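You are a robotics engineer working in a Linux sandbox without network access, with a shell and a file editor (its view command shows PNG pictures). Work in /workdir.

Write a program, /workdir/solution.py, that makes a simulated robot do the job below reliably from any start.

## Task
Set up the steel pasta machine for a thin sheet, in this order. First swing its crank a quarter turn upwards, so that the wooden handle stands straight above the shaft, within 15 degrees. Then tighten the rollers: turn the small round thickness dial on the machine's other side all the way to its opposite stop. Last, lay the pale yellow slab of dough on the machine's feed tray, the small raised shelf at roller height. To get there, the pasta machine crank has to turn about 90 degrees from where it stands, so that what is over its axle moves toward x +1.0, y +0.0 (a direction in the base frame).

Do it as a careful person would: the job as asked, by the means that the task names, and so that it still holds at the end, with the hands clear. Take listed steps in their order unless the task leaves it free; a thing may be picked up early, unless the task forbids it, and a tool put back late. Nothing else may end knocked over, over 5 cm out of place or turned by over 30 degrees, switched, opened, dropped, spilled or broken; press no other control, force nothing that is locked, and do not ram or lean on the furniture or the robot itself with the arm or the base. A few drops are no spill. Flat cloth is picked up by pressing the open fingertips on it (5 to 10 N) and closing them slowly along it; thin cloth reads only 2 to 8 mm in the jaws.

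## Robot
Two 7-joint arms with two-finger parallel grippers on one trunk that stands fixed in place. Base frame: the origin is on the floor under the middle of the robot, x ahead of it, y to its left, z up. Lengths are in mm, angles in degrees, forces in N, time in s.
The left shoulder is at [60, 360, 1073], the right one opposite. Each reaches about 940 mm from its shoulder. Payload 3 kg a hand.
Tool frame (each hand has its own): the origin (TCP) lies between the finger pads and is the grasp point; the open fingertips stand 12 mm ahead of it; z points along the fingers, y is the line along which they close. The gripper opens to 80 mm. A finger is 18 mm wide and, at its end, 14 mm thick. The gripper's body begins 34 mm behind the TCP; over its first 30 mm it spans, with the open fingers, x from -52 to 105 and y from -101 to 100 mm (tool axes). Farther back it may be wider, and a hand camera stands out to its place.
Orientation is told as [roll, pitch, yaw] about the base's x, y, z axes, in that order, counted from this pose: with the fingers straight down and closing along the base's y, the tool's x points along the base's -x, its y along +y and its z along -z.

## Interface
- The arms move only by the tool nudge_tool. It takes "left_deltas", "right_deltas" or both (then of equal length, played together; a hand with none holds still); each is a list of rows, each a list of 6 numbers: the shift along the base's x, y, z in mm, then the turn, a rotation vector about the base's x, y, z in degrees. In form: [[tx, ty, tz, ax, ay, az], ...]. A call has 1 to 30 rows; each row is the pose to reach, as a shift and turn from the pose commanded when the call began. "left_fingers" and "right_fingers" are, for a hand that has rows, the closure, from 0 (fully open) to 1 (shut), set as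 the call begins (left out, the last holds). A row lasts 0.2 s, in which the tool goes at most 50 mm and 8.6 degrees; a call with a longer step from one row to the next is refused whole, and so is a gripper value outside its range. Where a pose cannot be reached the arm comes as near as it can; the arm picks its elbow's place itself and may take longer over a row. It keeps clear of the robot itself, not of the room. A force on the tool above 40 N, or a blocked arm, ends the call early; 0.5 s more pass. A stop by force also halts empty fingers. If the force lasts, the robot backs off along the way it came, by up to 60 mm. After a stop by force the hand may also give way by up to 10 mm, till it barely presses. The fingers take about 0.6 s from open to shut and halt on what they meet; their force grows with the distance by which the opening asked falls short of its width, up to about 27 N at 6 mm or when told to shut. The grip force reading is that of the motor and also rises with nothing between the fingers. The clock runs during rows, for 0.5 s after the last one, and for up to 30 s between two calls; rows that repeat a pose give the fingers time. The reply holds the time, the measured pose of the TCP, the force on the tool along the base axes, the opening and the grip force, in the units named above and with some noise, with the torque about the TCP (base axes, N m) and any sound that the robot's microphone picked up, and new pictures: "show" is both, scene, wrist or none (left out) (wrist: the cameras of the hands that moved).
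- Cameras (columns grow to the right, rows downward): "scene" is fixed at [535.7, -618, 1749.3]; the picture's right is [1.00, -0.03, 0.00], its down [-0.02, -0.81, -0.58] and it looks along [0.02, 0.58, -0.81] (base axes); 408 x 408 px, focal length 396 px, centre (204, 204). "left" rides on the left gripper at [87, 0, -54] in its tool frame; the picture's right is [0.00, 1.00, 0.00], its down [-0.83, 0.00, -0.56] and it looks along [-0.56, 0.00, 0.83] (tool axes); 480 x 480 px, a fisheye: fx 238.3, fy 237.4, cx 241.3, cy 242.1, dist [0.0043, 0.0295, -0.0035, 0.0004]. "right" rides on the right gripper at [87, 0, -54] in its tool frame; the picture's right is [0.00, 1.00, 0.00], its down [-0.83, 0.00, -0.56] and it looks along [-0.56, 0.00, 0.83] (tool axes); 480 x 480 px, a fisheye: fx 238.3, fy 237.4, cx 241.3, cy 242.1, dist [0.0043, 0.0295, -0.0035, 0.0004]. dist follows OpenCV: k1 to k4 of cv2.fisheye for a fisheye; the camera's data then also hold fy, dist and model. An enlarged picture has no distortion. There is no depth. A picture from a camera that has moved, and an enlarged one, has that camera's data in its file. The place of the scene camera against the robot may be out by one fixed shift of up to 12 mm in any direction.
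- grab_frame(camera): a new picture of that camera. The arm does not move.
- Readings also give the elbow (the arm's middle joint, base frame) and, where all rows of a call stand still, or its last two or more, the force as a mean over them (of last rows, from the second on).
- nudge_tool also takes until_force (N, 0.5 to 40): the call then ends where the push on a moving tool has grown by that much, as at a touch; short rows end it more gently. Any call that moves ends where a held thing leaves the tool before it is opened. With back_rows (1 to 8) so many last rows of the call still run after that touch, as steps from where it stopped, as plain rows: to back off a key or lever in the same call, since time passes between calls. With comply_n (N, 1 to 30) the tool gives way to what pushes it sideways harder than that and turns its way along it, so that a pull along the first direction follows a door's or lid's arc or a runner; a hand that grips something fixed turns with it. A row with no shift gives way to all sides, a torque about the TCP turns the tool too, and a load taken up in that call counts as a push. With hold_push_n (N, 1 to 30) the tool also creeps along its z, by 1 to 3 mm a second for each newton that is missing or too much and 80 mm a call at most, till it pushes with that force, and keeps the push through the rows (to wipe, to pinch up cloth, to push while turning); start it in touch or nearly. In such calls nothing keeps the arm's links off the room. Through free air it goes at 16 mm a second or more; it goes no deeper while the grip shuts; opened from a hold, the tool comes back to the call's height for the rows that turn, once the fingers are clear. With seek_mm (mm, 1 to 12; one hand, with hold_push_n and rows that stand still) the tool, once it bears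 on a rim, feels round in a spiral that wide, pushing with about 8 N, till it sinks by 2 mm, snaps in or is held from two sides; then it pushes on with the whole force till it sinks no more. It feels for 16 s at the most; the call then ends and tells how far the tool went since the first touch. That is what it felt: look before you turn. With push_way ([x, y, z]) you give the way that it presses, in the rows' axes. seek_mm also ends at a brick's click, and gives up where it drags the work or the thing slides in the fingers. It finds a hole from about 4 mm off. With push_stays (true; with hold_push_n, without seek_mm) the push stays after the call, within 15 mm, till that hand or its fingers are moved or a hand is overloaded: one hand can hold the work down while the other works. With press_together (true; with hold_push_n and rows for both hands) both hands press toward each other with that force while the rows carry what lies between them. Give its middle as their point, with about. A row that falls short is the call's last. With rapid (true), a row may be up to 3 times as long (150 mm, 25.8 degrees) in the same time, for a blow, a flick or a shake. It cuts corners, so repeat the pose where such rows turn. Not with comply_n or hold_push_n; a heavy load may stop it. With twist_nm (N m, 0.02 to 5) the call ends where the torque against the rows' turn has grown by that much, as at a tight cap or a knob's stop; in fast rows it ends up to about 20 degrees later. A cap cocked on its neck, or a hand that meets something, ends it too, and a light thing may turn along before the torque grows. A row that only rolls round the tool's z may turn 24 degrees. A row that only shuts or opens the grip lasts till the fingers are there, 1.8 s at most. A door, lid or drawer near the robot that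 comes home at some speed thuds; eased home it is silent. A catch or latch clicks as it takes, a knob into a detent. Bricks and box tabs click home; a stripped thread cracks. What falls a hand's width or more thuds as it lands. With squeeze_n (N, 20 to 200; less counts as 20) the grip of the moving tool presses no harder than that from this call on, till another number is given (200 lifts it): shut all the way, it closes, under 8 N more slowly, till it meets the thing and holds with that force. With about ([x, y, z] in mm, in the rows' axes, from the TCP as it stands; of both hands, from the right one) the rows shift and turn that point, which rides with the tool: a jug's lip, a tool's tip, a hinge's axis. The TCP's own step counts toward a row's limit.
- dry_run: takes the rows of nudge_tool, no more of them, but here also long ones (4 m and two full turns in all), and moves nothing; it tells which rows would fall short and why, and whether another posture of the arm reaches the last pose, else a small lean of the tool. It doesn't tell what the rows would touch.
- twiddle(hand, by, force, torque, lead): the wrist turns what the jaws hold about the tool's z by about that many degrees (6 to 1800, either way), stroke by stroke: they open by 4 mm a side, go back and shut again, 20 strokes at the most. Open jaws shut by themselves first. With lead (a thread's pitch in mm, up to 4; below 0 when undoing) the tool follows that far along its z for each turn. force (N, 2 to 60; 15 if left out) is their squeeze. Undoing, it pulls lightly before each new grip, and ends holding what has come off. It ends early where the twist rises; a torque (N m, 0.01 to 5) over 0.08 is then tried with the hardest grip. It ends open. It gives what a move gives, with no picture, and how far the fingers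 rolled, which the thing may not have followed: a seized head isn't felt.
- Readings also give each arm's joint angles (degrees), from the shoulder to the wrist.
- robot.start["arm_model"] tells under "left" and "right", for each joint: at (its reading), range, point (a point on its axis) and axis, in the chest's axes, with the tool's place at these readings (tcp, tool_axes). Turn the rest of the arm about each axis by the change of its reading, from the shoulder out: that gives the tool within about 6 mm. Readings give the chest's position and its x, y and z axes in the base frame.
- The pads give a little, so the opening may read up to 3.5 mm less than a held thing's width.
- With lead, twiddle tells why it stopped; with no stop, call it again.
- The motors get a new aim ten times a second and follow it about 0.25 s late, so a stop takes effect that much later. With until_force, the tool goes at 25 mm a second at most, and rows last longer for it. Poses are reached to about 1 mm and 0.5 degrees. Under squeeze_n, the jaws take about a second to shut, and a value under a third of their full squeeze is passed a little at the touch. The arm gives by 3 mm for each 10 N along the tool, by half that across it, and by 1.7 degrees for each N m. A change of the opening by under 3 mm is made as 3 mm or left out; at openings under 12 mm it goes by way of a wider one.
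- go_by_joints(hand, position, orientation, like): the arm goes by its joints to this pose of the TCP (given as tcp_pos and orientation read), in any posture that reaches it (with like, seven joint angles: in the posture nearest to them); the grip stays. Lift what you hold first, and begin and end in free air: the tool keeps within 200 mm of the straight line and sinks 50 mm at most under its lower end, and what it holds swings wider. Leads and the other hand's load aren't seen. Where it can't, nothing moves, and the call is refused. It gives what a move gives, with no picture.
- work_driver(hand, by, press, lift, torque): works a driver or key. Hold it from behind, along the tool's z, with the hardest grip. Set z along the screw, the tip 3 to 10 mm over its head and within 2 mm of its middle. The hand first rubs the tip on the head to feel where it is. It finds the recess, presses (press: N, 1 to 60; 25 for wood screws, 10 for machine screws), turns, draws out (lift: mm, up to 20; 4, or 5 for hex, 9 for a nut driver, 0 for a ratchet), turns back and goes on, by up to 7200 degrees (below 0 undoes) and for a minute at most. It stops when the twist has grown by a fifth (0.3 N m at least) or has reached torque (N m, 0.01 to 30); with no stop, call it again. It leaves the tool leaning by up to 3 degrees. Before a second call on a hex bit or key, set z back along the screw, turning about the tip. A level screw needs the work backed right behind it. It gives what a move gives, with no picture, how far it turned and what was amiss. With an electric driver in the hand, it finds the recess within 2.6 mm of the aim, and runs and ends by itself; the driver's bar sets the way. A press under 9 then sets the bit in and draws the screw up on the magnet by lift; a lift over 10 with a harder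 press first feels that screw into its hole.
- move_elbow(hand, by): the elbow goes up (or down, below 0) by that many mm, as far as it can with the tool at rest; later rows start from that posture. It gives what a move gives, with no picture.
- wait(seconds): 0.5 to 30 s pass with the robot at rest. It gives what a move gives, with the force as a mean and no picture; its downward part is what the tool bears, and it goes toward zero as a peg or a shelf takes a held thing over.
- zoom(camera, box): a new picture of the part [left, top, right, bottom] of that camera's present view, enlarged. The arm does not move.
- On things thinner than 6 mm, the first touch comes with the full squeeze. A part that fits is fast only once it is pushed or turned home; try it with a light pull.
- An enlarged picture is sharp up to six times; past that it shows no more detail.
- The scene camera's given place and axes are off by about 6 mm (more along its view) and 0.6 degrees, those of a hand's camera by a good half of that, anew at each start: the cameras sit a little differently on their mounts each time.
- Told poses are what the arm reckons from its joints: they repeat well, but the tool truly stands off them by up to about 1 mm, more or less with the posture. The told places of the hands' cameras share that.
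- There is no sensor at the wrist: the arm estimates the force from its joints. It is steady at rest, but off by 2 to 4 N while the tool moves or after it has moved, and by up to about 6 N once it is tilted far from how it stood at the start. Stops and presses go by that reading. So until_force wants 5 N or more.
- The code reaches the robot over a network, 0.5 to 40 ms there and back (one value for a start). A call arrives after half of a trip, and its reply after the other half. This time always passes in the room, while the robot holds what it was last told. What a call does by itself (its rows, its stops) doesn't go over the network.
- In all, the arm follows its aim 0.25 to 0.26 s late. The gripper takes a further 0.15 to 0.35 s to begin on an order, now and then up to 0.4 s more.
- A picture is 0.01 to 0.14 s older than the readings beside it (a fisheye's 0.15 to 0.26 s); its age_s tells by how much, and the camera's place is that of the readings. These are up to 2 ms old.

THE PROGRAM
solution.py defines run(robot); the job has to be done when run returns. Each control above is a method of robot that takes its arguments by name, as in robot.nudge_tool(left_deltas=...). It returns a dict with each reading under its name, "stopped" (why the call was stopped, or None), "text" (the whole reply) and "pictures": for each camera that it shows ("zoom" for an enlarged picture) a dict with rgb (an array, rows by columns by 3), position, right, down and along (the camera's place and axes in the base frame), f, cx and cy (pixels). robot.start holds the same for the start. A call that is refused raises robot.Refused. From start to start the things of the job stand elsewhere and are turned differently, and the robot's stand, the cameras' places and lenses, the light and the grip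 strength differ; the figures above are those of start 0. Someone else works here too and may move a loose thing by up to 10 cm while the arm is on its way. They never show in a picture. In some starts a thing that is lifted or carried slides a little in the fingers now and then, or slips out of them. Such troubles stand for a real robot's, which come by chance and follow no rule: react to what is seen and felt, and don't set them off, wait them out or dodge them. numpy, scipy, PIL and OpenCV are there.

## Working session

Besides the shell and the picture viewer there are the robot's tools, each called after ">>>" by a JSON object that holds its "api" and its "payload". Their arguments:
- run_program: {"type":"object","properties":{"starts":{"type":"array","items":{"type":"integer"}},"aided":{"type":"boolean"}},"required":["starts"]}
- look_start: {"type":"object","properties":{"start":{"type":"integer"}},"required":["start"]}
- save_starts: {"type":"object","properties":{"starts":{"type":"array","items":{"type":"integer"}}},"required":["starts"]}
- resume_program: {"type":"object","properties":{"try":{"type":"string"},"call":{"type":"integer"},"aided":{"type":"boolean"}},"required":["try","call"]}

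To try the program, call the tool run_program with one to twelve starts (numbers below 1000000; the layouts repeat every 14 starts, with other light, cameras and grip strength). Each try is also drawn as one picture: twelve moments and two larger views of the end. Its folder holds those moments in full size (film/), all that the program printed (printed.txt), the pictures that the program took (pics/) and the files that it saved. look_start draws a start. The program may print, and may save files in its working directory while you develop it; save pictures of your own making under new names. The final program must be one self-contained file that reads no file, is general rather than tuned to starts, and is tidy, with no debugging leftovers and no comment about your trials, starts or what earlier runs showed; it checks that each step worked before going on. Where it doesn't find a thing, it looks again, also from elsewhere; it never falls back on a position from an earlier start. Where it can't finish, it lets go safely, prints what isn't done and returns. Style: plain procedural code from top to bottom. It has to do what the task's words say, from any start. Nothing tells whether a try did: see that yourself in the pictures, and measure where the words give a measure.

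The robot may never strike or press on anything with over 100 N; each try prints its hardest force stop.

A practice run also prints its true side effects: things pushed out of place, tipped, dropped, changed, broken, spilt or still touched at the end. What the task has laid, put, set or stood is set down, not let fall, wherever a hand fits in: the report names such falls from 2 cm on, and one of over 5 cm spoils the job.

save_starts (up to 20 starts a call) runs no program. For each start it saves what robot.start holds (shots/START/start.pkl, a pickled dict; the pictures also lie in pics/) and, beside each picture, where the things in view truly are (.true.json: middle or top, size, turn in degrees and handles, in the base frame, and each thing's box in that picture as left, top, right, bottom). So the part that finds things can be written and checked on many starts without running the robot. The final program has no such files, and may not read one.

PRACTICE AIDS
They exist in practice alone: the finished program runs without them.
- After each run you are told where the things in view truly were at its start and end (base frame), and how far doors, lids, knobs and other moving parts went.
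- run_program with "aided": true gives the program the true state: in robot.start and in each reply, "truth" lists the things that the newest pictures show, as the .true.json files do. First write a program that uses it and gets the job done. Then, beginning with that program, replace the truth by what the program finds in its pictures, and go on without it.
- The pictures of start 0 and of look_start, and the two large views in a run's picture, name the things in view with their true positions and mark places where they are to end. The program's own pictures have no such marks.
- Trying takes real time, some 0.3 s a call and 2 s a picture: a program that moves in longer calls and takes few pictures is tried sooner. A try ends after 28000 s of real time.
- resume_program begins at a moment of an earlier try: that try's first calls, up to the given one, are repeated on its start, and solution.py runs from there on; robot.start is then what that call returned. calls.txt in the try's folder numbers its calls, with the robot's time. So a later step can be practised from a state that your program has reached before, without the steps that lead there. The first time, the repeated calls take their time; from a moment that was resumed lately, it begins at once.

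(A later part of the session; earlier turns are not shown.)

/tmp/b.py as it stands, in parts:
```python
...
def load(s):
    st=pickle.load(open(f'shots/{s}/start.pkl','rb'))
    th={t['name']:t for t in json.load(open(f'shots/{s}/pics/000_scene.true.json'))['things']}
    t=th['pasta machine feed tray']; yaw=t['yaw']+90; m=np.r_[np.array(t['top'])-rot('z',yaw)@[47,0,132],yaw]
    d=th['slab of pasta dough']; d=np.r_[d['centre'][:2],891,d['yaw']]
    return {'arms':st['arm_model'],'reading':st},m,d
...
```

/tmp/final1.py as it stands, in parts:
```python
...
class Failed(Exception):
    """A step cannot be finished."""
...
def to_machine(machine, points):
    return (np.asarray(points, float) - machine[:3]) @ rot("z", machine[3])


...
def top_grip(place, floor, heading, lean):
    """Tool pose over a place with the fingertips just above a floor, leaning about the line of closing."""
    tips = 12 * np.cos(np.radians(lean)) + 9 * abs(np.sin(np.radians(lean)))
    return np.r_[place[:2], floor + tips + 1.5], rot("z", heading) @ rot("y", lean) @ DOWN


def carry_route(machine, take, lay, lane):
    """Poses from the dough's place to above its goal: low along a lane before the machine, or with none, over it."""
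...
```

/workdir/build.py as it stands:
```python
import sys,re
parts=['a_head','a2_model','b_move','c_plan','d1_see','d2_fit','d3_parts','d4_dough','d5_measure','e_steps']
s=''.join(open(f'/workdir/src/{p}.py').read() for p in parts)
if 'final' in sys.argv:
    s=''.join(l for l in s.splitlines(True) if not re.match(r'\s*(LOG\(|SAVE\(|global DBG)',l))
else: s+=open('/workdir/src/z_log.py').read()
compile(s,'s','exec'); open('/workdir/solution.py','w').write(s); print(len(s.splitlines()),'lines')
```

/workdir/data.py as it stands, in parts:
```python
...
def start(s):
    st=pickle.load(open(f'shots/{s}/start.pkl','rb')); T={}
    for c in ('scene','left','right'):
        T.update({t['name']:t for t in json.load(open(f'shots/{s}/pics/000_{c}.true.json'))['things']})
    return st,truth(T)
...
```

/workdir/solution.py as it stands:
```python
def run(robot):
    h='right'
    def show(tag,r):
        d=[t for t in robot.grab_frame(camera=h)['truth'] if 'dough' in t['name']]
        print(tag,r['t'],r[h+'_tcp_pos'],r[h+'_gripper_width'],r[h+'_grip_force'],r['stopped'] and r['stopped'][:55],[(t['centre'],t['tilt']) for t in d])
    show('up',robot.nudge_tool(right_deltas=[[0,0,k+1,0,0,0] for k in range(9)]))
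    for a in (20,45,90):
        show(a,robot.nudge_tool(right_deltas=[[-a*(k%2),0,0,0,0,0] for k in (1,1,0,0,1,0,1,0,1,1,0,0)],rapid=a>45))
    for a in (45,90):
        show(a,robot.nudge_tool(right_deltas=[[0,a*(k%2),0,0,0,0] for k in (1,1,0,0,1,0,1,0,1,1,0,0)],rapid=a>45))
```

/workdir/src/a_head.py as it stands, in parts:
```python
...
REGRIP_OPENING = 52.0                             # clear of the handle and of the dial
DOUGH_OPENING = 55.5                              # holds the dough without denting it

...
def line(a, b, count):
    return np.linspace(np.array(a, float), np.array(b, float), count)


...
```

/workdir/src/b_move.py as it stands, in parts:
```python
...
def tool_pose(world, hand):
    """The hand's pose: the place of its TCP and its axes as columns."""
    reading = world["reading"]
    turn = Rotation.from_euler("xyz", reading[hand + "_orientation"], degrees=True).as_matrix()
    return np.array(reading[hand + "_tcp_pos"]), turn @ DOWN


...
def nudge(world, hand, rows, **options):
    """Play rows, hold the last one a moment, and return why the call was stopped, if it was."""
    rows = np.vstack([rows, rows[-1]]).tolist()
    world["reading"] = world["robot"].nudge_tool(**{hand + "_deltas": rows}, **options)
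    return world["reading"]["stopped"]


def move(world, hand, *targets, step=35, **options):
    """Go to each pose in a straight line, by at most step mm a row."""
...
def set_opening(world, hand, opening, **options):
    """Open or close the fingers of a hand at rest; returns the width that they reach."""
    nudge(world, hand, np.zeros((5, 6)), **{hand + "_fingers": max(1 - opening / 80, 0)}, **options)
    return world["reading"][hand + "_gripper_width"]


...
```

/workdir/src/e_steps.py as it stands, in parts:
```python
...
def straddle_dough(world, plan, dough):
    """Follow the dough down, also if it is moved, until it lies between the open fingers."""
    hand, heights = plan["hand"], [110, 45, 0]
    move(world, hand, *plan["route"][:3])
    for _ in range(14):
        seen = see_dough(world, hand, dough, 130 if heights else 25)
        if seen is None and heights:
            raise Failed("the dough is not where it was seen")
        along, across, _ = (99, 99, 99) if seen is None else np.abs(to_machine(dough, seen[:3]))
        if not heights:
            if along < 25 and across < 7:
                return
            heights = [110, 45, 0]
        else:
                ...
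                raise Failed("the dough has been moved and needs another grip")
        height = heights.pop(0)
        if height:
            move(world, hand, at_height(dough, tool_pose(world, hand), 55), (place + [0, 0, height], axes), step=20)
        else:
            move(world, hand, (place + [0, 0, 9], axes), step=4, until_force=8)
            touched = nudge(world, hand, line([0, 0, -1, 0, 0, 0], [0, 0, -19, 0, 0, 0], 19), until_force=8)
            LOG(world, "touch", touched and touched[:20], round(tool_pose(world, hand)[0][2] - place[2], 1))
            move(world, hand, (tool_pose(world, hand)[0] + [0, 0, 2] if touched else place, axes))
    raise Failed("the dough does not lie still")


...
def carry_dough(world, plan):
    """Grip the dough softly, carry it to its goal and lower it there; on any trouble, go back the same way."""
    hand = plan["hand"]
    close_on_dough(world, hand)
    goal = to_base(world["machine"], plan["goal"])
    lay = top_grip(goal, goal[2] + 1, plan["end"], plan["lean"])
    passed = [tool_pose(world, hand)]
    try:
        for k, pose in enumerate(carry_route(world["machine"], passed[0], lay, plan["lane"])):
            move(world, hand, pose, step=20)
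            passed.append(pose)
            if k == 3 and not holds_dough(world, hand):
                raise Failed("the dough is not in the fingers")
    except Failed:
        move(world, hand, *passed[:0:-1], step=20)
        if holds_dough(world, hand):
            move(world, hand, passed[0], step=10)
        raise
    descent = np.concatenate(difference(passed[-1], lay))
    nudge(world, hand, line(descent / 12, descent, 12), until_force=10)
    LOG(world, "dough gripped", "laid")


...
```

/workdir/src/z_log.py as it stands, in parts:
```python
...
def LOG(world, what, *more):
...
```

>>> {"api": "resume_program", "payload": {"try": "020_start109", "call": 100, "aided": true}}

```text
start 109: the program ran to its end; ended at 212 s after 12 calls; force stops 0; side effects: none; picture: runs/024_start109/film.png
truly, at the start (base frame, mm): pasta machine crank middle [662.0, 27.0, 980.0], turned to 90.0 degrees (shut 0.0, open 360.0); pasta machine thickness dial middle [707.0, 86.0, 980.0], turned to 180.0 degrees (shut 0.0, open 180.0); slab of pasta dough middle [630.0, -309.0, 899.0], turned 180.0 degrees; pasta machine feed tray top [742.0, 71.0, 1012.0], turned -90.0 degrees; pasta machine middle [638.0, 71.0, 952.0], turned -90.0 degrees; plastic board middle [630.0, -309.0, 885.0], turned -180.0 degrees; jug of rice middle [862.0, -126.0, 930.0], turned 90.0 degrees; weighing bowl middle [862.0, -319.0, 911.0], turned 180.0 degrees; radicchio leaf middle [630.0, 520.0, 892.0], turned -90.0 degrees; radicchio leaf middle [705.0, 477.0, 892.0], turned 30.0 degrees
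truly, at the end (base frame, mm): pasta machine crank middle [682.0, 29.0, 1000.0], turned to 176.9 degrees (shut 0.0, open 360.0); pasta machine thickness dial middle [712.0, 86.0, 980.0], turned to 0.0 degrees (shut 0.0, open 180.0); slab of pasta dough middle [536.0, -314.0, 899.0], turned -156.0 degrees; pasta machine feed tray top [744.0, 71.0, 1012.0], turned -92.0 degrees; plastic board middle [629.0, -309.0, 885.0], turned 180.0 degrees; weighing bowl middle [862.0, -319.0, 911.0], turned 180.0 degrees; jug of coffee beans middle [862.0, -463.0, 925.0], turned -90.0 degrees; bench tool unit top drawer middle [827.0, -280.0, 724.0], slid to 0.0 (shut 0.0, open 560.0); jug of rice middle [862.0, -126.0, 930.0], turned 90.0 degrees; walnut middle [838.0, -610.0, 900.0], turned 180.0 degrees; walnut middle [874.0, -589.0, 900.0], turned 60.0 degrees; nut dish middle [862.0, -610.0, 894.0], turned 180.0 degrees; pasta machine middle [640.0, 74.0, 952.0], turned -92.0 degrees; walnut middle [874.0, -631.0, 900.0], turned -60.0 degrees; bench tool unit middle drawer middle [818.0, -280.0, 511.0], slid to 0.0 (shut 0.0, open 560.0)
truly, parts that move: pasta machine crank turns from 0 (shut) to 360 (open) degrees: 90 at the start, 90 to 176.9 on the way, 176.9 at the end; pasta machine thickness dial turns from 0 (shut) to 180 (open) degrees: 180 at the start, 0 to 180 on the way, 0 at the end; bench tool unit top drawer slides from 0 (shut) to 560 (open) mm: 0 at the start, 0 to 0 on the way, 0 at the end; bench tool unit middle drawer slides from 0 (shut) to 560 (open) mm: 0 at the start, 0 to 0 on the way, 0 at the end
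up 196.7 [630.6, -310.1, 917.0] 56.0 1.1 None [([630.0, -309.0, 908.0], 0)]
20 199.7 [630.6, -310.0, 916.7] 56.0 1.1 None [([630.0, -309.0, 908.0], 0)]
45 202.7 [630.6, -310.5, 916.8] 55.6 0.0 None [([583.0, -311.0, 899.0], 0)]
90 205.7 [630.8, -310.5, 916.3] 55.6 0.1 None [([536.0, -314.0, 899.0], 0)]
45 208.9 [630.1, -310.8, 917.0] 55.6 0.1 None [([536.0, -314.0, 899.0], 0)]
90 212.0 [630.5, -310.6, 917.4] 55.6 0.1 None [([536.0, -314.0, 899.0], 0)]
```

```bash
cd /workdir && cat > /tmp/grip.py <<'EOF'
WIDTHS=WWW
def run(robot):
    h=min(('left','right'),key=lambda h:robot.start[h+'_tcp_pos'][2]); D=h+'_deltas'; F=h+'_fingers'
    def f(r): return '%.1f/%.1f%s'%(r[h+'_gripper_width'],r[h+'_grip_force'],'!' if r['stopped'] else '')
    def z():
        return [t['centre'] for t in robot.grab_frame(camera=h)['truth'] if 'dough' in t['name']][0]
    for w in WIDTHS:
        out=[f(robot.nudge_tool(**{D:[[0]*6]*6,F:1-w/80},squeeze_n=20))]
        for k in range(5): out.append(f(robot.nudge_tool(**{D:[[0]*6]})))
        robot.nudge_tool(**{D:[[0,0,k+1,0,0,0] for k in range(9)]}); p=z(); out.append(p)
        for a in (45,90):
            r=robot.nudge_tool(**{D:[[-a*(k%2),0,0,0,0,0] for k in (1,1,0,0,1,0,1,0,1,1,0,0)]},rapid=a>45); out+=[f(r),z()]
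            if out[-1][2]<p[2]-6: print(w,*out,'LOST'); return
        print(w,*out)
        robot.nudge_tool(**{D:[[0,0,-k-1,0,0,0] for k in range(9)]})
        robot.nudge_tool(**{D:[[0]*6]*6,F:0})
    robot.nudge_tool(**{D:[[0,0,40,0,0,0]]})
EOF
sed 's/WWW/(52.5,52.5,52.5,53.5,54,54.5,55)/' /tmp/grip.py > solution.py
```

```text
(no output)
```

>>> {"api": "resume_program", "payload": {"try": "020_start109", "call": 95, "aided": true}}

```text
start 109: the program ran to its end; ended at 220 s after 26 calls; force stops 0; side effects: none; picture: runs/025_start109/film.png
truly, at the start (base frame, mm): pasta machine crank middle [662.0, 27.0, 980.0], turned to 90.0 degrees (shut 0.0, open 360.0); pasta machine thickness dial middle [707.0, 86.0, 980.0], turned to 180.0 degrees (shut 0.0, open 180.0); slab of pasta dough middle [630.0, -309.0, 899.0], turned 180.0 degrees; pasta machine feed tray top [742.0, 71.0, 1012.0], turned -90.0 degrees; pasta machine middle [638.0, 71.0, 952.0], turned -90.0 degrees; plastic board middle [630.0, -309.0, 885.0], turned -180.0 degrees; jug of rice middle [862.0, -126.0, 930.0], turned 90.0 degrees; weighing bowl middle [862.0, -319.0, 911.0], turned 180.0 degrees; radicchio leaf middle [630.0, 520.0, 892.0], turned -90.0 degrees; radicchio leaf middle [705.0, 477.0, 892.0], turned 30.0 degrees
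truly, at the end (base frame, mm): pasta machine crank middle [682.0, 29.0, 1000.0], turned to 176.9 degrees (shut 0.0, open 360.0); pasta machine thickness dial middle [712.0, 86.0, 980.0], turned to 0.0 degrees (shut 0.0, open 180.0); slab of pasta dough middle [616.0, -313.0, 899.0], turned -163.0 degrees; pasta machine feed tray top [744.0, 71.0, 1012.0], turned -92.0 degrees; plastic board middle [632.0, -309.0, 885.0], turned -180.0 degrees; weighing bowl middle [862.0, -319.0, 911.0], turned 180.0 degrees; jug of coffee beans middle [862.0, -463.0, 925.0], turned -90.0 degrees; bench tool unit top drawer middle [827.0, -280.0, 724.0], slid to 0.0 (shut 0.0, open 560.0); jug of rice middle [862.0, -126.0, 930.0], turned 90.0 degrees; walnut middle [838.0, -610.0, 900.0], turned 180.0 degrees; pasta machine middle [640.0, 74.0, 952.0], turned -92.0 degrees; walnut middle [874.0, -589.0, 900.0], turned 60.0 degrees; nut dish middle [862.0, -610.0, 894.0], turned 180.0 degrees; walnut middle [874.0, -631.0, 900.0], turned -60.0 degrees
truly, parts that move: pasta machine crank turns from 0 (shut) to 360 (open) degrees: 90 at the start, 90 to 176.9 on the way, 176.9 at the end; pasta machine thickness dial turns from 0 (shut) to 180 (open) degrees: 180 at the start, 0 to 180 on the way, 0 at the end; bench tool unit top drawer slides from 0 (shut) to 560 (open) mm: 0 at the start, 0 to 0 on the way, 0 at the end; bench tool unit middle drawer slides from 0 (shut) to 560 (open) mm: 0 at the start, 0 to 0 on the way, 0 at the end
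52.5 52.2/0.1! 52.8/2.3 52.8/2.0 52.8/2.2 52.8/2.3 52.8/1.7 [630.0, -310.0, 908.0] 52.8/1.9 [630.0, -310.0, 909.0] 52.8/2.0 [629.0, -310.0, 908.0]
52.5 52.8/2.4 52.8/2.3 52.8/2.2 52.8/2.7 52.8/1.9 52.8/2.5 [630.0, -310.0, 908.0] 52.8/2.2 [630.0, -310.0, 907.0] 52.0/0.0! [616.0, -313.0, 899.0] LOST
```

```bash
cd /workdir && sed 's/WWW/(54,54.5,55,55.5,55.5,56)/; s/^    for w in WIDTHS:/    r=robot.nudge_tool(**{D:[[0,0,-1,0,0,0],[0,0,-2,0,0,0],[0,0,-2,0,0,0]]}); print(r[h+"_tcp_pos"],r[h+"_ft_force"],robot.start[h+"_ft_force"])\n    for w in WIDTHS:/' /tmp/grip.py > solution.py
```

```text
(no output)
```

>>> {"api": "resume_program", "payload": {"try": "020_start109", "call": 95, "aided": true}}

```text
start 109: the program ran to its end; ended at 302 s after 86 calls; force stops 0; side effects: none; picture: runs/026_start109/film.png
truly, at the start (base frame, mm): pasta machine crank middle [662.0, 27.0, 980.0], turned to 90.0 degrees (shut 0.0, open 360.0); pasta machine thickness dial middle [707.0, 86.0, 980.0], turned to 180.0 degrees (shut 0.0, open 180.0); slab of pasta dough middle [630.0, -309.0, 899.0], turned 180.0 degrees; pasta machine feed tray top [742.0, 71.0, 1012.0], turned -90.0 degrees; pasta machine middle [638.0, 71.0, 952.0], turned -90.0 degrees; plastic board middle [630.0, -309.0, 885.0], turned -180.0 degrees; jug of rice middle [862.0, -126.0, 930.0], turned 90.0 degrees; weighing bowl middle [862.0, -319.0, 911.0], turned 180.0 degrees; radicchio leaf middle [630.0, 520.0, 892.0], turned -90.0 degrees; radicchio leaf middle [705.0, 477.0, 892.0], turned 30.0 degrees
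truly, at the end (base frame, mm): pasta machine crank middle [682.0, 29.0, 1000.0], turned to 176.9 degrees (shut 0.0, open 360.0); pasta machine thickness dial middle [712.0, 86.0, 980.0], turned to 0.0 degrees (shut 0.0, open 180.0); slab of pasta dough middle [632.0, -310.0, 899.0], turned -179.0 degrees; pasta machine feed tray top [744.0, 71.0, 1012.0], turned -92.0 degrees; plastic board middle [630.0, -309.0, 885.0], turned -180.0 degrees; weighing bowl middle [862.0, -319.0, 911.0], turned 180.0 degrees; jug of coffee beans middle [862.0, -463.0, 925.0], turned -90.0 degrees; jug of rice middle [862.0, -126.0, 930.0], turned 90.0 degrees; bench tool unit top drawer middle [827.0, -280.0, 724.0], slid to 0.0 (shut 0.0, open 560.0); walnut middle [838.0, -610.0, 900.0], turned 180.0 degrees; walnut middle [874.0, -589.0, 900.0], turned 60.0 degrees; nut dish middle [862.0, -610.0, 894.0], turned 180.0 degrees; pasta machine middle [640.0, 74.0, 952.0], turned -92.0 degrees; walnut middle [874.0, -631.0, 900.0], turned -60.0 degrees
truly, parts that move: pasta machine crank turns from 0 (shut) to 360 (open) degrees: 90 at the start, 90 to 176.9 on the way, 176.9 at the end; pasta machine thickness dial turns from 0 (shut) to 180 (open) degrees: 180 at the start, 0 to 180 on the way, 0 at the end; bench tool unit top drawer slides from 0 (shut) to 560 (open) mm: 0 at the start, 0 to 0 on the way, 0 at the end; bench tool unit middle drawer slides from 0 (shut) to 560 (open) mm: 0 at the start, 0 to 0 on the way, 0 at the end
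[630.5, -310.5, 905.7] [1.4, 0.9, -1.6] [1.3, 1.1, -2.3]
54 53.4/2.0! 53.4/2.3 53.4/1.9 53.4/2.2 53.4/2.2 53.4/1.8 [630.0, -310.0, 908.0] 53.4/2.5 [631.0, -310.0, 908.0] 53.4/2.7 [630.0, -310.0, 908.0]
54.5 48.2/9.3! 54.8/2.5 54.6/1.4 54.6/1.4 54.6/1.3 54.6/1.4 [631.0, -310.0, 908.0] 54.6/1.2 [630.0, -310.0, 908.0] 54.6/1.2 [631.0, -309.0, 908.0]
55 54.6/1.3! 54.6/1.7 54.6/1.3 54.6/1.1 54.6/1.2 54.6/1.2 [630.0, -310.0, 908.0] 54.6/1.1 [631.0, -310.0, 908.0] 54.6/1.9 [631.0, -310.0, 907.0]
55.5 55.6/0.7! 55.6/0.7 55.6/1.1 55.6/1.2 55.6/0.6 55.6/1.1 [631.0, -310.0, 908.0] 55.6/0.9 [631.0, -310.0, 908.0] 55.6/1.0 [631.0, -310.0, 908.0]
55.5 48.8/7.5! 55.8/1.8 55.6/1.1 55.6/1.3 55.6/1.2 55.6/1.1 [631.0, -310.0, 908.0] 55.6/0.6 [632.0, -310.0, 909.0] 55.6/1.3 [631.0, -310.0, 908.0]
56 55.4/1.8! 55.4/1.3 55.4/1.1 55.4/1.4 55.4/1.7 55.4/0.8 [631.0, -310.0, 908.0] 55.4/1.0 [631.0, -310.0, 908.0] 55.4/0.6 [631.0, -311.0, 908.0]
```

```bash
cd /workdir && cat > /tmp/h2.py <<'EOF'
import pickle,glob,re,numpy as np
from scipy.spatial.transform import Rotation
for d in sorted(glob.glob('/workdir/runs/01[359]_*')):
    try: L=[x for x in pickle.load(open(d+'/log.pkl','rb')) if x[0]!='pic']
    except Exception as e: continue
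    for i,(w,r) in enumerate(L):
        if w=='touch':
            h=min(('left','right'),key=lambda h:r[h+'_tcp_pos'][2])
            R=Rotation.from_euler('xyz',r[h+'_orientation'],degrees=True).as_matrix(); lean=np.degrees(np.arccos(R[2,2]))
            tips=12*np.cos(np.radians(lean))+9*abs(np.sin(np.radians(lean)))
            g=[x for x in L[i:] if x[0]=='dough gripped']
            lay=[x for x in L[i:] if x[0]=='dough gripped'][1:2]
            print(d[-11:],'lean',round(lean),'tip z',round(r[h+'_tcp_pos'][2]-tips,1),'Fz',r[h+'_ft_force'][2],'| grip tip z',round(g[0][1][h+'_tcp_pos'][2]-tips,1) if g else None, g[0][1][h+'_ft_force'][2], '| lay', lay and (round(lay[0][1][h+'_tcp_pos'][2]-tips,1), lay[0][1][h+'_ft_force'][2], bool(lay[0][1]['stopped'])))
print(L[i][1]['stopped'] or [r['text'] for w,r in L if w=='touch'][0][:500])
EOF
python3 /tmp/h2.py
```

```text
/013_start3 lean 30 tip z 891.5 Fz 4.1 | grip tip z 893.8 4.7 | lay (np.float64(879.7), 1.4, False)
/013_start3 lean 0 tip z 880.5 Fz 0.6 | grip tip z 882.6 1.4 | lay []
015_start10 lean 10 tip z 891.8 Fz 2.7 | grip tip z 893.2 1.6 | lay (np.float64(1013.8), 1.5, False)
015_start11 lean 18 tip z 891.8 Fz 3.3 | grip tip z 894.0 1.7 | lay (np.float64(893.9), 1.5, False)
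015_start11 lean 18 tip z 892.0 Fz 2.5 | grip tip z 893.9 1.5 | lay (np.float64(1013.3), 3.5, False)
015_start12 lean 28 tip z 891.4 Fz 1.2 | grip tip z 893.5 1.4 | lay (np.float64(1014.8), 0.4, False)
015_start13 lean 28 tip z 891.2 Fz 1.2 | grip tip z 893.6 1.0 | lay (np.float64(1014.1), 1.2, False)
/015_start6 lean 35 tip z 891.0 Fz 2.4 | grip tip z 893.0 -1.8 | lay (np.float64(1013.8), 2.1, False)
/015_start8 lean 0 tip z 891.4 Fz 1.3 | grip tip z 893.2 -1.7 | lay (np.float64(1014.3), 4.8, False)
019_start14 lean 18 tip z 891.0 Fz 0.5 | grip tip z 892.3 -0.6 | lay (np.float64(1013.1), -0.3, False)
019_start15 lean 0 tip z 891.0 Fz 2.7 | grip tip z 893.2 1.3 | lay (np.float64(1014.0), 1.3, False)
019_start16 lean 28 tip z 891.1 Fz 2.0 | grip tip z 893.0 -0.1 | lay (np.float64(1014.0), 1.7, False)
019_start17 lean 35 tip z 891.3 Fz 1.4 | grip tip z 893.1 0.1 | lay (np.float64(1015.6), -0.9, False)
019_start18 lean 18 tip z 891.1 Fz 2.5 | grip tip z 893.0 1.0 | lay (np.float64(1013.0), 1.4, False)
019_start19 lean 0 tip z 891.3 Fz 0.4 | grip tip z 893.2 0.4 | lay (np.float64(1014.0), 1.5, False)
019_start21 lean 0 tip z 891.2 Fz 2.3 | grip tip z 893.3 -0.6 | lay (np.float64(1014.3), 0.3, False)
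019_start23 lean 35 tip z 891.3 Fz -0.8 | grip tip z 893.4 -1.8 | lay (np.float64(1014.3), -1.3, False)
t: 215.2
left_tcp_pos: [725.3, -152.0, 906.3]
left_orientation: [0.0, 34.9, -177.7]
left_ft_force: [0.4, -0.6, -0.8]
left_wrist_torque: [-0.02, 0.12, 0.0]
left_gripper_width: 80.1
left_grip_force: 0.1
left_joint angles: [34.4, 55.4, 9.1, 65.7, -47.9, 40.8, -107.7]
left_elbow: [305.0, 176.0, 1185.1]
right_tcp_pos: [370.2, -319.7, 1239.8]
right_orientation: [0.1, 0.0, 0.5]
right_ft_force: [-0.2, -0.2, 1.4]
right_wrist_torque: [-0.05, 0.05, 0.05]
right_gripper_width: 80.1
right_grip_force: 0.1
righ
```

```bash
cd /workdir && python3 - <<'EOF'
def sub(f,a,b):
    s=open(f).read(); assert s.count(a)==1,(f,a,s.count(a)); open(f,'w').write(s.replace(a,b))
E='/workdir/src/e_steps.py'
sub(E,'''            move(world, hand, (tool_pose(world, hand)[0] + [0, 0, 2] if touched else place, axes))
''','''            if not touched:
                raise Failed("the fingers feel nothing under the dough")
''')
sub(E,'''    """Follow the dough down, also if it is moved, until it lies between the open fingers."""
''','''    """Follow the dough down, also if it is moved, until it lies between the open fingers.

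    The fingertips end on what the dough lies on, so that the pads will reach below its rounded rim.
    """
''')
sub(E,'top_grip(goal, goal[2] + 1, plan','top_grip(goal, goal[2], plan')
EOF
grep -n "touched" -B2 -A2 src/e_steps.py | cut -c1-140
sed 's/WWW/(53.5,53.5,53,53,53,53)/; s/for a in (45,90)/for a in ()/; s/^    for w in WIDTHS:/    r=robot.nudge_tool(**{D:[[0,0,-1,0,0,0],[0,0,-2.6,0,0,0],[0,0,-2.6,0,0,0]]}); print(r[h+"_tcp_pos"],r[h+"_ft_force"],robot.start[h+"_ft_force"])\n    for w in WIDTHS:/' /tmp/grip.py > solution.py
```

```text
102-        else:
103-            move(world, hand, (place + [0, 0, 9], axes), step=4, until_force=8)
104:            touched = nudge(world, hand, line([0, 0, -1, 0, 0, 0], [0, 0, -19, 0, 0, 0], 19), until_force=8)
105:            LOG(world, "touch", touched and touched[:20], round(tool_pose(world, hand)[0][2] - place[2], 1))
106:            if not touched:
107-                raise Failed("the fingers feel nothing under the dough")
108-    raise Failed("the dough does not lie still")
```

>>> {"api": "resume_program", "payload": {"try": "020_start109", "call": 95, "aided": true}}

```text
start 109: the program ran to its end; ended at 268 s after 62 calls; force stops 0; side effects: none; picture: runs/027_start109/film.png
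truly, at the start (base frame, mm): pasta machine crank middle [662.0, 27.0, 980.0], turned to 90.0 degrees (shut 0.0, open 360.0); pasta machine thickness dial middle [707.0, 86.0, 980.0], turned to 180.0 degrees (shut 0.0, open 180.0); slab of pasta dough middle [630.0, -309.0, 899.0], turned 180.0 degrees; pasta machine feed tray top [742.0, 71.0, 1012.0], turned -90.0 degrees; pasta machine middle [638.0, 71.0, 952.0], turned -90.0 degrees; plastic board middle [630.0, -309.0, 885.0], turned -180.0 degrees; jug of rice middle [862.0, -126.0, 930.0], turned 90.0 degrees; weighing bowl middle [862.0, -319.0, 911.0], turned 180.0 degrees; radicchio leaf middle [630.0, 520.0, 892.0], turned -90.0 degrees; radicchio leaf middle [705.0, 477.0, 892.0], turned 30.0 degrees
truly, at the end (base frame, mm): pasta machine crank middle [682.0, 29.0, 1000.0], turned to 176.9 degrees (shut 0.0, open 360.0); pasta machine thickness dial middle [712.0, 86.0, 980.0], turned to 0.0 degrees (shut 0.0, open 180.0); slab of pasta dough middle [631.0, -309.0, 899.0], turned -179.0 degrees; pasta machine feed tray top [744.0, 71.0, 1012.0], turned -92.0 degrees; plastic board middle [630.0, -309.0, 885.0], turned -180.0 degrees; weighing bowl middle [862.0, -319.0, 911.0], turned 180.0 degrees; jug of coffee beans middle [862.0, -463.0, 925.0], turned -90.0 degrees; jug of rice middle [862.0, -126.0, 930.0], turned 90.0 degrees; bench tool unit top drawer middle [827.0, -280.0, 724.0], slid to 0.0 (shut 0.0, open 560.0); walnut middle [838.0, -610.0, 900.0], turned 180.0 degrees; walnut middle [874.0, -589.0, 900.0], turned 60.0 degrees; nut dish middle [862.0, -610.0, 894.0], turned 180.0 degrees; pasta machine middle [640.0, 74.0, 952.0], turned -92.0 degrees; walnut middle [874.0,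 -631.0, 900.0], turned -60.0 degrees
truly, parts that move: pasta machine crank turns from 0 (shut) to 360 (open) degrees: 90 at the start, 90 to 176.9 on the way, 176.9 at the end; pasta machine thickness dial turns from 0 (shut) to 180 (open) degrees: 180 at the start, 0 to 180 on the way, 0 at the end; bench tool unit top drawer slides from 0 (shut) to 560 (open) mm: 0 at the start, 0 to 0 on the way, 0 at the end; bench tool unit middle drawer slides from 0 (shut) to 560 (open) mm: 0 at the start, 0 to 0 on the way, 0 at the end
[630.5, -310.5, 905.6] [0.9, 1.2, 0.5] [1.3, 1.1, -2.3]
53.5 53.6/2.1 53.6/2.3 53.6/2.5 53.6/2.5! 53.6/1.9 53.6/2.1 [630.0, -310.0, 908.0]
53.5 53.4/2.1! 53.4/2.4 53.4/1.6 53.4/2.2 53.4/2.4 53.4/2.4 [631.0, -309.0, 908.0]
53 53.4/2.5 53.4/2.6 53.4/2.8 53.4/2.7 53.4/2.6 53.4/2.1 [631.0, -309.0, 908.0]
53 53.6/2.4 53.6/1.7 53.6/2.1 53.6/2.4 53.6/1.9 53.6/1.9 [630.0, -309.0, 909.0]
53 53.4/2.1 53.4/2.1 53.4/2.2 53.4/1.7 53.4/2.3 53.4/2.3 [630.0, -309.0, 907.0]
53 53.4/2.3 53.4/2.5 53.4/2.6 53.4/2.2 53.4/1.7 53.4/2.0 [631.0, -309.0, 908.0]
```

```bash
cd /workdir && python3 - <<'EOF'
def sub(f,a,b):
    s=open(f).read(); assert s.count(a)==1,(f,a,s.count(a)); open(f,'w').write(s.replace(a,b))
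E='/workdir/src/e_steps.py'
sub(E,'''            touched = nudge(world, hand, line([0, 0, -1, 0, 0, 0], [0, 0, -19, 0, 0, 0], 19), until_force=8)
            LOG(world, "touch", touched and touched[:20], round(tool_pose(world, hand)[0][2] - place[2], 1))
            if not touched:
                raise Failed("the fingers feel nothing under the dough")
''','''            nudge(world, hand, line([0, 0, -1, 0, 0, 0], [0, 0, -19, 0, 0, 0], 19), until_force=8)
            LOG(world, "touch", round(tool_pose(world, hand)[0][2] - place[2], 1))
''')
sub('/workdir/src/a_head.py','DOUGH_OPENING = 55.5','DOUGH_OPENING = 55.0')
EOF
python3 build.py
```

```text
1019 lines
```

>>> {"api": "run_program", "payload": {"starts": [109,11,3,20,28,29], "aided": true}}

```text
start 109: the program ran to its end; ended at 242 s after 126 calls; force stops 0; side effects: none; picture: runs/028_start109/film.png
truly, at the start (base frame, mm): pasta machine crank middle [662.0, 27.0, 980.0], turned to 90.0 degrees (shut 0.0, open 360.0); pasta machine thickness dial middle [707.0, 86.0, 980.0], turned to 180.0 degrees (shut 0.0, open 180.0); slab of pasta dough middle [630.0, -309.0, 899.0], turned 180.0 degrees; pasta machine feed tray top [742.0, 71.0, 1012.0], turned -90.0 degrees; pasta machine middle [638.0, 71.0, 952.0], turned -90.0 degrees; plastic board middle [630.0, -309.0, 885.0], turned -180.0 degrees; jug of rice middle [862.0, -126.0, 930.0], turned 90.0 degrees; weighing bowl middle [862.0, -319.0, 911.0], turned 180.0 degrees; radicchio leaf middle [630.0, 520.0, 892.0], turned -90.0 degrees; radicchio leaf middle [705.0, 477.0, 892.0], turned 30.0 degrees
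truly, at the end (base frame, mm): pasta machine crank middle [683.0, 29.0, 1000.0], turned to 177.3 degrees (shut 0.0, open 360.0); pasta machine thickness dial middle [713.0, 86.0, 980.0], turned to -0.0 degrees (shut 0.0, open 180.0); slab of pasta dough middle [750.0, 70.0, 1020.0], turned -139.0 degrees; pasta machine feed tray top [746.0, 70.0, 1012.0], turned -92.0 degrees; plastic board middle [630.0, -309.0, 885.0], turned -180.0 degrees
truly, parts that move: pasta machine crank turns from 0 (shut) to 360 (open) degrees: 90 at the start, 89.8 to 177.3 on the way, 177.3 at the end; pasta machine thickness dial turns from 0 (shut) to 180 (open) degrees: 180 at the start, -0 to 180 on the way, -0 at the end; bench tool unit top drawer slides from 0 (shut) to 560 (open) mm: 0 at the start, 0 to 0 on the way, 0 at the end; salad spinner crank turns from 0 (shut) to 360 (open) degrees: 0 at the start, 0 to 0 on the way, 0 at the end; salad spinner lid turns from 0 (shut) to 100 (open) degrees: -0 at the start, -0 to -0 on the way, -0 at the end; bench tool unit middle drawer slides from 0 (shut) to 560 (open) mm: 0 at the start, 0 to 0 on the way, 0 at the end

start 11: the program ran to its end; ended at 239 s after 126 calls; force stops 0; side effects: none; picture: runs/028_start11/film.png
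truly, at the start (base frame, mm): pasta machine crank middle [662.0, 27.0, 980.0], turned to 90.0 degrees (shut 0.0, open 360.0); pasta machine thickness dial middle [707.0, 86.0, 980.0], turned to 180.0 degrees (shut 0.0, open 180.0); slab of pasta dough middle [630.0, -309.0, 899.0], turned 180.0 degrees; pasta machine feed tray top [742.0, 71.0, 1012.0], turned -90.0 degrees; pasta machine middle [638.0, 71.0, 952.0], turned -90.0 degrees; plastic board middle [630.0, -309.0, 885.0], turned -180.0 degrees; radicchio leaf middle [705.0, 477.0, 892.0], turned 30.0 degrees; radicchio leaf middle [630.0, 520.0, 892.0], turned -90.0 degrees; jug of rice middle [862.0, -126.0, 930.0], turned 90.0 degrees; salad plate middle [680.0, 520.0, 889.0], turned 180.0 degrees; weighing bowl middle [862.0, -319.0, 911.0], turned 180.0 degrees
truly, at the end (base frame, mm): pasta machine crank middle [681.0, 28.0, 1000.0], turned to 176.5 degrees (shut 0.0, open 360.0); pasta machine thickness dial middle [711.0, 85.0, 980.0], turned to -0.0 degrees (shut 0.0, open 180.0); slab of pasta dough middle [746.0, 66.0, 1020.0], turned -124.0 degrees; pasta machine feed tray top [744.0, 70.0, 1012.0], turned -92.0 degrees; plastic board middle [630.0, -309.0, 885.0], turned 180.0 degrees
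truly, parts that move: pasta machine crank turns from 0 (shut) to 360 (open) degrees: 90 at the start, 89.7 to 176.5 on the way, 176.5 at the end; pasta machine thickness dial turns from 0 (shut) to 180 (open) degrees: 180 at the start, 0 to 180 on the way, -0 at the end; bench tool unit top drawer slides from 0 (shut) to 560 (open) mm: 0 at the start, 0 to 0 on the way, 0 at the end; salad spinner crank turns from 0 (shut) to 360 (open) degrees: 0 at the start, 0 to 0 on the way, 0 at the end; salad spinner lid turns from 0 (shut) to 100 (open) degrees: -0 at the start, -0 to -0 on the way, -0 at the end; bench tool unit middle drawer slides from 0 (shut) to 560 (open) mm: 0 at the start, 0 to 0 on the way, 0 at the end

start 3: the program ran to its end; ended at 250 s after 124 calls; force stops 0; side effects: none; picture: runs/028_start3/film.png
truly, at the start (base frame, mm): pasta machine crank middle [662.0, 96.0, 980.0], turned to 90.0 degrees (shut 0.0, open 360.0); pasta machine thickness dial middle [707.0, 154.0, 980.0], turned to 180.0 degrees (shut 0.0, open 180.0); slab of pasta dough middle [630.0, -240.0, 899.0], turned 180.0 degrees; pasta machine feed tray top [742.0, 140.0, 1012.0], turned -90.0 degrees; pasta machine middle [638.0, 140.0, 952.0], turned -90.0 degrees; radicchio leaf middle [705.0, 526.0, 892.0], turned 30.0 degrees; radicchio leaf middle [630.0, 570.0, 892.0], turned -90.0 degrees; salad plate middle [680.0, 570.0, 889.0], turned 180.0 degrees; radicchio leaf middle [705.0, 613.0, 892.0], turned 150.0 degrees; plastic board middle [630.0, -240.0, 885.0], turned 180.0 degrees
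truly, at the end (base frame, mm): pasta machine crank middle [681.0, 97.0, 1000.0], turned to 177.6 degrees (shut 0.0, open 360.0); pasta machine thickness dial middle [708.0, 155.0, 980.0], turned to -0.0 degrees (shut 0.0, open 180.0); slab of pasta dough middle [742.0, 139.0, 1020.0], turned -112.0 degrees; pasta machine feed tray top [741.0, 141.0, 1012.0], turned -89.0 degrees; plastic board middle [630.0, -240.0, 885.0], turned 180.0 degrees
truly, parts that move: pasta machine crank turns from 0 (shut) to 360 (open) degrees: 90 at the start, 90 to 177.6 on the way, 177.6 at the end; pasta machine thickness dial turns from 0 (shut) to 180 (open) degrees: 180 at the start, -0 to 180 on the way, -0 at the end; bench tool unit top drawer slides from 0 (shut) to 560 (open) mm: 0 at the start, 0 to 0 on the way, 0 at the end; salad spinner crank turns from 0 (shut) to 360 (open) degrees: 0 at the start, 0 to 0 on the way, 0 at the end; salad spinner lid turns from 0 (shut) to 100 (open) degrees: -0 at the start, -0 to -0 on the way, -0 at the end

start 20: the program ran to its end; ended at 275 s after 135 calls; force stops 0; side effects: none; picture: runs/028_start20/film.png
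truly, at the start (base frame, mm): pasta machine crank middle [762.0, -14.0, 980.0], turned to 90.0 degrees (shut 0.0, open 360.0); pasta machine thickness dial middle [807.0, 44.0, 980.0], turned to 180.0 degrees (shut 0.0, open 180.0); slab of pasta dough middle [730.0, -350.0, 899.0], turned 180.0 degrees; pasta machine feed tray top [842.0, 30.0, 1012.0], turned -90.0 degrees; baking chest corks drawer middle [717.0, 497.0, 1318.0], slid to 0.0 (shut 0.0, open 115.0); pasta machine middle [738.0, 30.0, 952.0], turned -90.0 degrees; radicchio leaf middle [730.0, 370.0, 892.0], turned -90.0 degrees; plastic board middle [730.0, -350.0, 885.0], turned 180.0 degrees; baking chest crown caps drawer middle [839.0, 497.0, 1318.0], slid to 0.0 (shut 0.0, open 115.0); radicchio leaf middle [805.0, 326.0, 892.0], turned 30.0 degrees; salad plate middle [780.0, 370.0, 889.0], turned 180.0 degrees
truly, at the end (base frame, mm): pasta machine crank middle [785.0, -12.0, 1000.0], turned to 178.2 degrees (shut 0.0, open 360.0); pasta machine thickness dial middle [815.0, 45.0, 980.0], turned to 0.1 degrees (shut 0.0, open 180.0); slab of pasta dough middle [852.0, 28.0, 1020.0], turned -146.0 degrees; pasta machine feed tray top [847.0, 29.0, 1012.0], turned -92.0 degrees; balcony door middle [191.0, 627.0, 1107.0], slid to 0.0 (shut 0.0, open 425.0); baking chest corks drawer middle [717.0, 497.0, 1318.0], slid to 0.0 (shut 0.0, open 115.0)
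truly, parts that move: pasta machine crank turns from 0 (shut) to 360 (open) degrees: 90 at the start, 90 to 178.2 on the way, 178.2 at the end; pasta machine thickness dial turns from 0 (shut) to 180 (open) degrees: 180 at the start, -0 to 180 on the way, 0.1 at the end; baking chest corks drawer slides from 0 (shut) to 115 (open) mm: 0 at the start, 0 to 0 on the way, 0 at the end; baking chest crown caps drawer slides from 0 (shut) to 115 (open) mm: 0 at the start, 0 to 0 on the way, 0 at the end; balcony door slides from 0 (shut) to 425 (open) mm: 0 at the start, 0 to 0 on the way, 0 at the end; salad spinner crank turns from 0 (shut) to 360 (open) degrees: 0 at the start, 0 to 0 on the way, 0 at the end; salad spinner lid turns from 0 (shut) to 100 (open) degrees: -0 at the start, -0 to -0 on the way, -0 at the end; salad spinner basket turns from 0 (shut) to 360 (open) degrees: 0 at the start, 0 to 0 on the way, 0 at the end

start 28: the program ran to its end; ended at 250 s after 133 calls; force stops 0; side effects: none; picture: runs/028_start28/film.png
truly, at the start (base frame, mm): pasta machine crank middle [717.0, -64.0, 980.0], turned to 90.0 degrees (shut 0.0, open 360.0); pasta machine thickness dial middle [762.0, -5.0, 980.0], turned to 180.0 degrees (shut 0.0, open 180.0); slab of pasta dough middle [685.0, -400.0, 899.0], turned 180.0 degrees; pasta machine feed tray top [797.0, -20.0, 1012.0], turned -90.0 degrees; radicchio leaf middle [705.0, 327.0, 892.0], turned 30.0 degrees; radicchio leaf middle [630.0, 370.0, 892.0], turned -90.0 degrees; plastic board middle [685.0, -400.0, 885.0], turned -180.0 degrees; salad plate middle [680.0, 370.0, 889.0], turned 180.0 degrees; pasta machine middle [693.0, -20.0, 952.0], turned -90.0 degrees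; radicchio leaf middle [705.0, 413.0, 892.0], turned 150.0 degrees
truly, at the end (base frame, mm): pasta machine crank middle [741.0, -62.0, 1000.0], turned to 180.1 degrees (shut 0.0, open 360.0); pasta machine thickness dial middle [769.0, -5.0, 980.0], turned to 0.0 degrees (shut 0.0, open 180.0); slab of pasta dough middle [803.0, -25.0, 1020.0], turned -127.0 degrees; pasta machine feed tray top [801.0, -20.0, 1012.0], turned -91.0 degrees; radicchio leaf middle [630.0, 370.0, 892.0], turned -90.0 degrees
truly, parts that move: pasta machine crank turns from 0 (shut) to 360 (open) degrees: 90 at the start, 90 to 180.1 on the way, 180.1 at the end; pasta machine thickness dial turns from 0 (shut) to 180 (open) degrees: 180 at the start, -0 to 180 on the way, 0 at the end; baking chest crown caps drawer slides from 0 (shut) to 115 (open) mm: 0 at the start, 0 to 0 on the way, 0 at the end; bench tool unit top drawer slides from 0 (shut) to 560 (open) mm: 0 at the start, 0 to 0 on the way, 0 at the end; salad spinner crank turns from 0 (shut) to 360 (open) degrees: 0 at the start, 0 to 0 on the way, 0 at the end; salad spinner lid turns from 0 (shut) to 100 (open) degrees: -0 at the start, -0 to -0 on the way, -0 at the end; salad spinner basket turns from 0 (shut) to 360 (open) degrees: 0 at the start, 0 to 0 on the way, 0 at the end; bench tool unit middle drawer slides from 0 (shut) to 560 (open) mm: 0 at the start, 0 to 0 on the way, 0 at the end

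start 29: the program ran to its end; ended at 239 s after 125 calls; force stops 0; side effects: none; picture: runs/028_start29/film.png
truly, at the start (base frame, mm): pasta machine crank middle [662.0, 313.0, 980.0], turned to 90.0 degrees (shut 0.0, open 360.0); pasta machine thickness dial middle [708.0, 371.0, 980.0], turned to 180.0 degrees (shut 0.0, open 180.0); slab of pasta dough middle [630.0, -23.0, 899.0], turned 180.0 degrees; pasta machine feed tray top [742.0, 357.0, 1012.0], turned -90.0 degrees; plastic board middle [630.0, -23.0, 885.0], turned 180.0 degrees; weighing bowl middle [862.0, -33.0, 911.0], turned 180.0 degrees; jug of rice middle [862.0, 160.0, 930.0], turned 90.0 degrees
truly, at the end (base frame, mm): pasta machine crank middle [685.0, 315.0, 1000.0], turned to 179.6 degrees (shut 0.0, open 360.0); pasta machine thickness dial middle [713.0, 372.0, 980.0], turned to -0.0 degrees (shut 0.0, open 180.0); slab of pasta dough middle [752.0, 358.0, 1020.0], turned 90.0 degrees; pasta machine feed tray top [746.0, 357.0, 1012.0], turned -91.0 degrees; pasta machine middle [641.0, 359.0, 952.0], turned -91.0 degrees
truly, parts that move: pasta machine crank turns from 0 (shut) to 360 (open) degrees: 90 at the start, 90 to 179.6 on the way, 179.6 at the end; pasta machine thickness dial turns from 0 (shut) to 180 (open) degrees: 180 at the start, 0 to 180 on the way, -0 at the end; salad spinner crank turns from 0 (shut) to 360 (open) degrees: 0 at the start, 0 to 0 on the way, 0 at the end; salad spinner lid turns from 0 (shut) to 100 (open) degrees: -0 at the start, -0 to -0 on the way, -0 at the end; salad spinner basket turns from 0 (shut) to 360 (open) degrees: 0 at the start, 0 to 0 on the way, 0 at the end; bench tool unit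 top drawer slides from 0 (shut) to 560 (open) mm: 0 at the start, 0 to 0 on the way, 0 at the end
```

```bash
cd /workdir && python3 - <<'EOF'
def sub(f,a,b):
    s=open(f).read(); assert s.count(a)==1,(f,a,s.count(a)); open(f,'w').write(s.replace(a,b))
E='/workdir/src/e_steps.py'
sub(E,'for k, pose in enumerate(carry_route(world["machine"], passed[0], lay, plan["lane"])):','for pose in carry_route(world["machine"], passed[0], lay, plan["lane"]):')
sub(E,'if k == 3 and not holds_dough','if not holds_dough')
EOF
cat > src/z_fault.py <<'EOF'

import sys
FAULTS=FFF   # machine y -> (waypoint, fraction)
_move=move; COUNT=[0]
def move(world,hand,*targets,**o):
    if sys._getframe(1).f_code.co_name=='carry_dough' and COUNT[0]<99:
        k,f=FAULTS[min(FAULTS,key=lambda y:abs(y-world['machine'][1]))]
        if COUNT[0]==k:
            p,a=tool_pose(world,hand)
            _move(world,hand,(p+f*(targets[0][0]-p),a),**o)
            set_opening(world,hand,66); set_opening(world,hand,55); COUNT[0]=99
            print('DROP',k,f,np.round(to_machine(world['machine'],tool_pose(world,hand)[0])))
        COUNT[0]+=1
    return _move(world,hand,*targets,**o)
EOF
python3 build.py && sed 's/FFF/{-20:(1,0.9),357:(2,1.0),221:(3,1.0),58:(4,0.45),-403:(4,0.7),547:(4,0.88)}/' src/z_fault.py >> solution.py && tail -14 solution.py | head -4
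```

```text
1019 lines

import sys
FAULTS={-20:(1,0.9),357:(2,1.0),221:(3,1.0),58:(4,0.45),-403:(4,0.7),547:(4,0.88)}   # machine y -> (waypoint, fraction)
_move=move; COUNT=[0]
```

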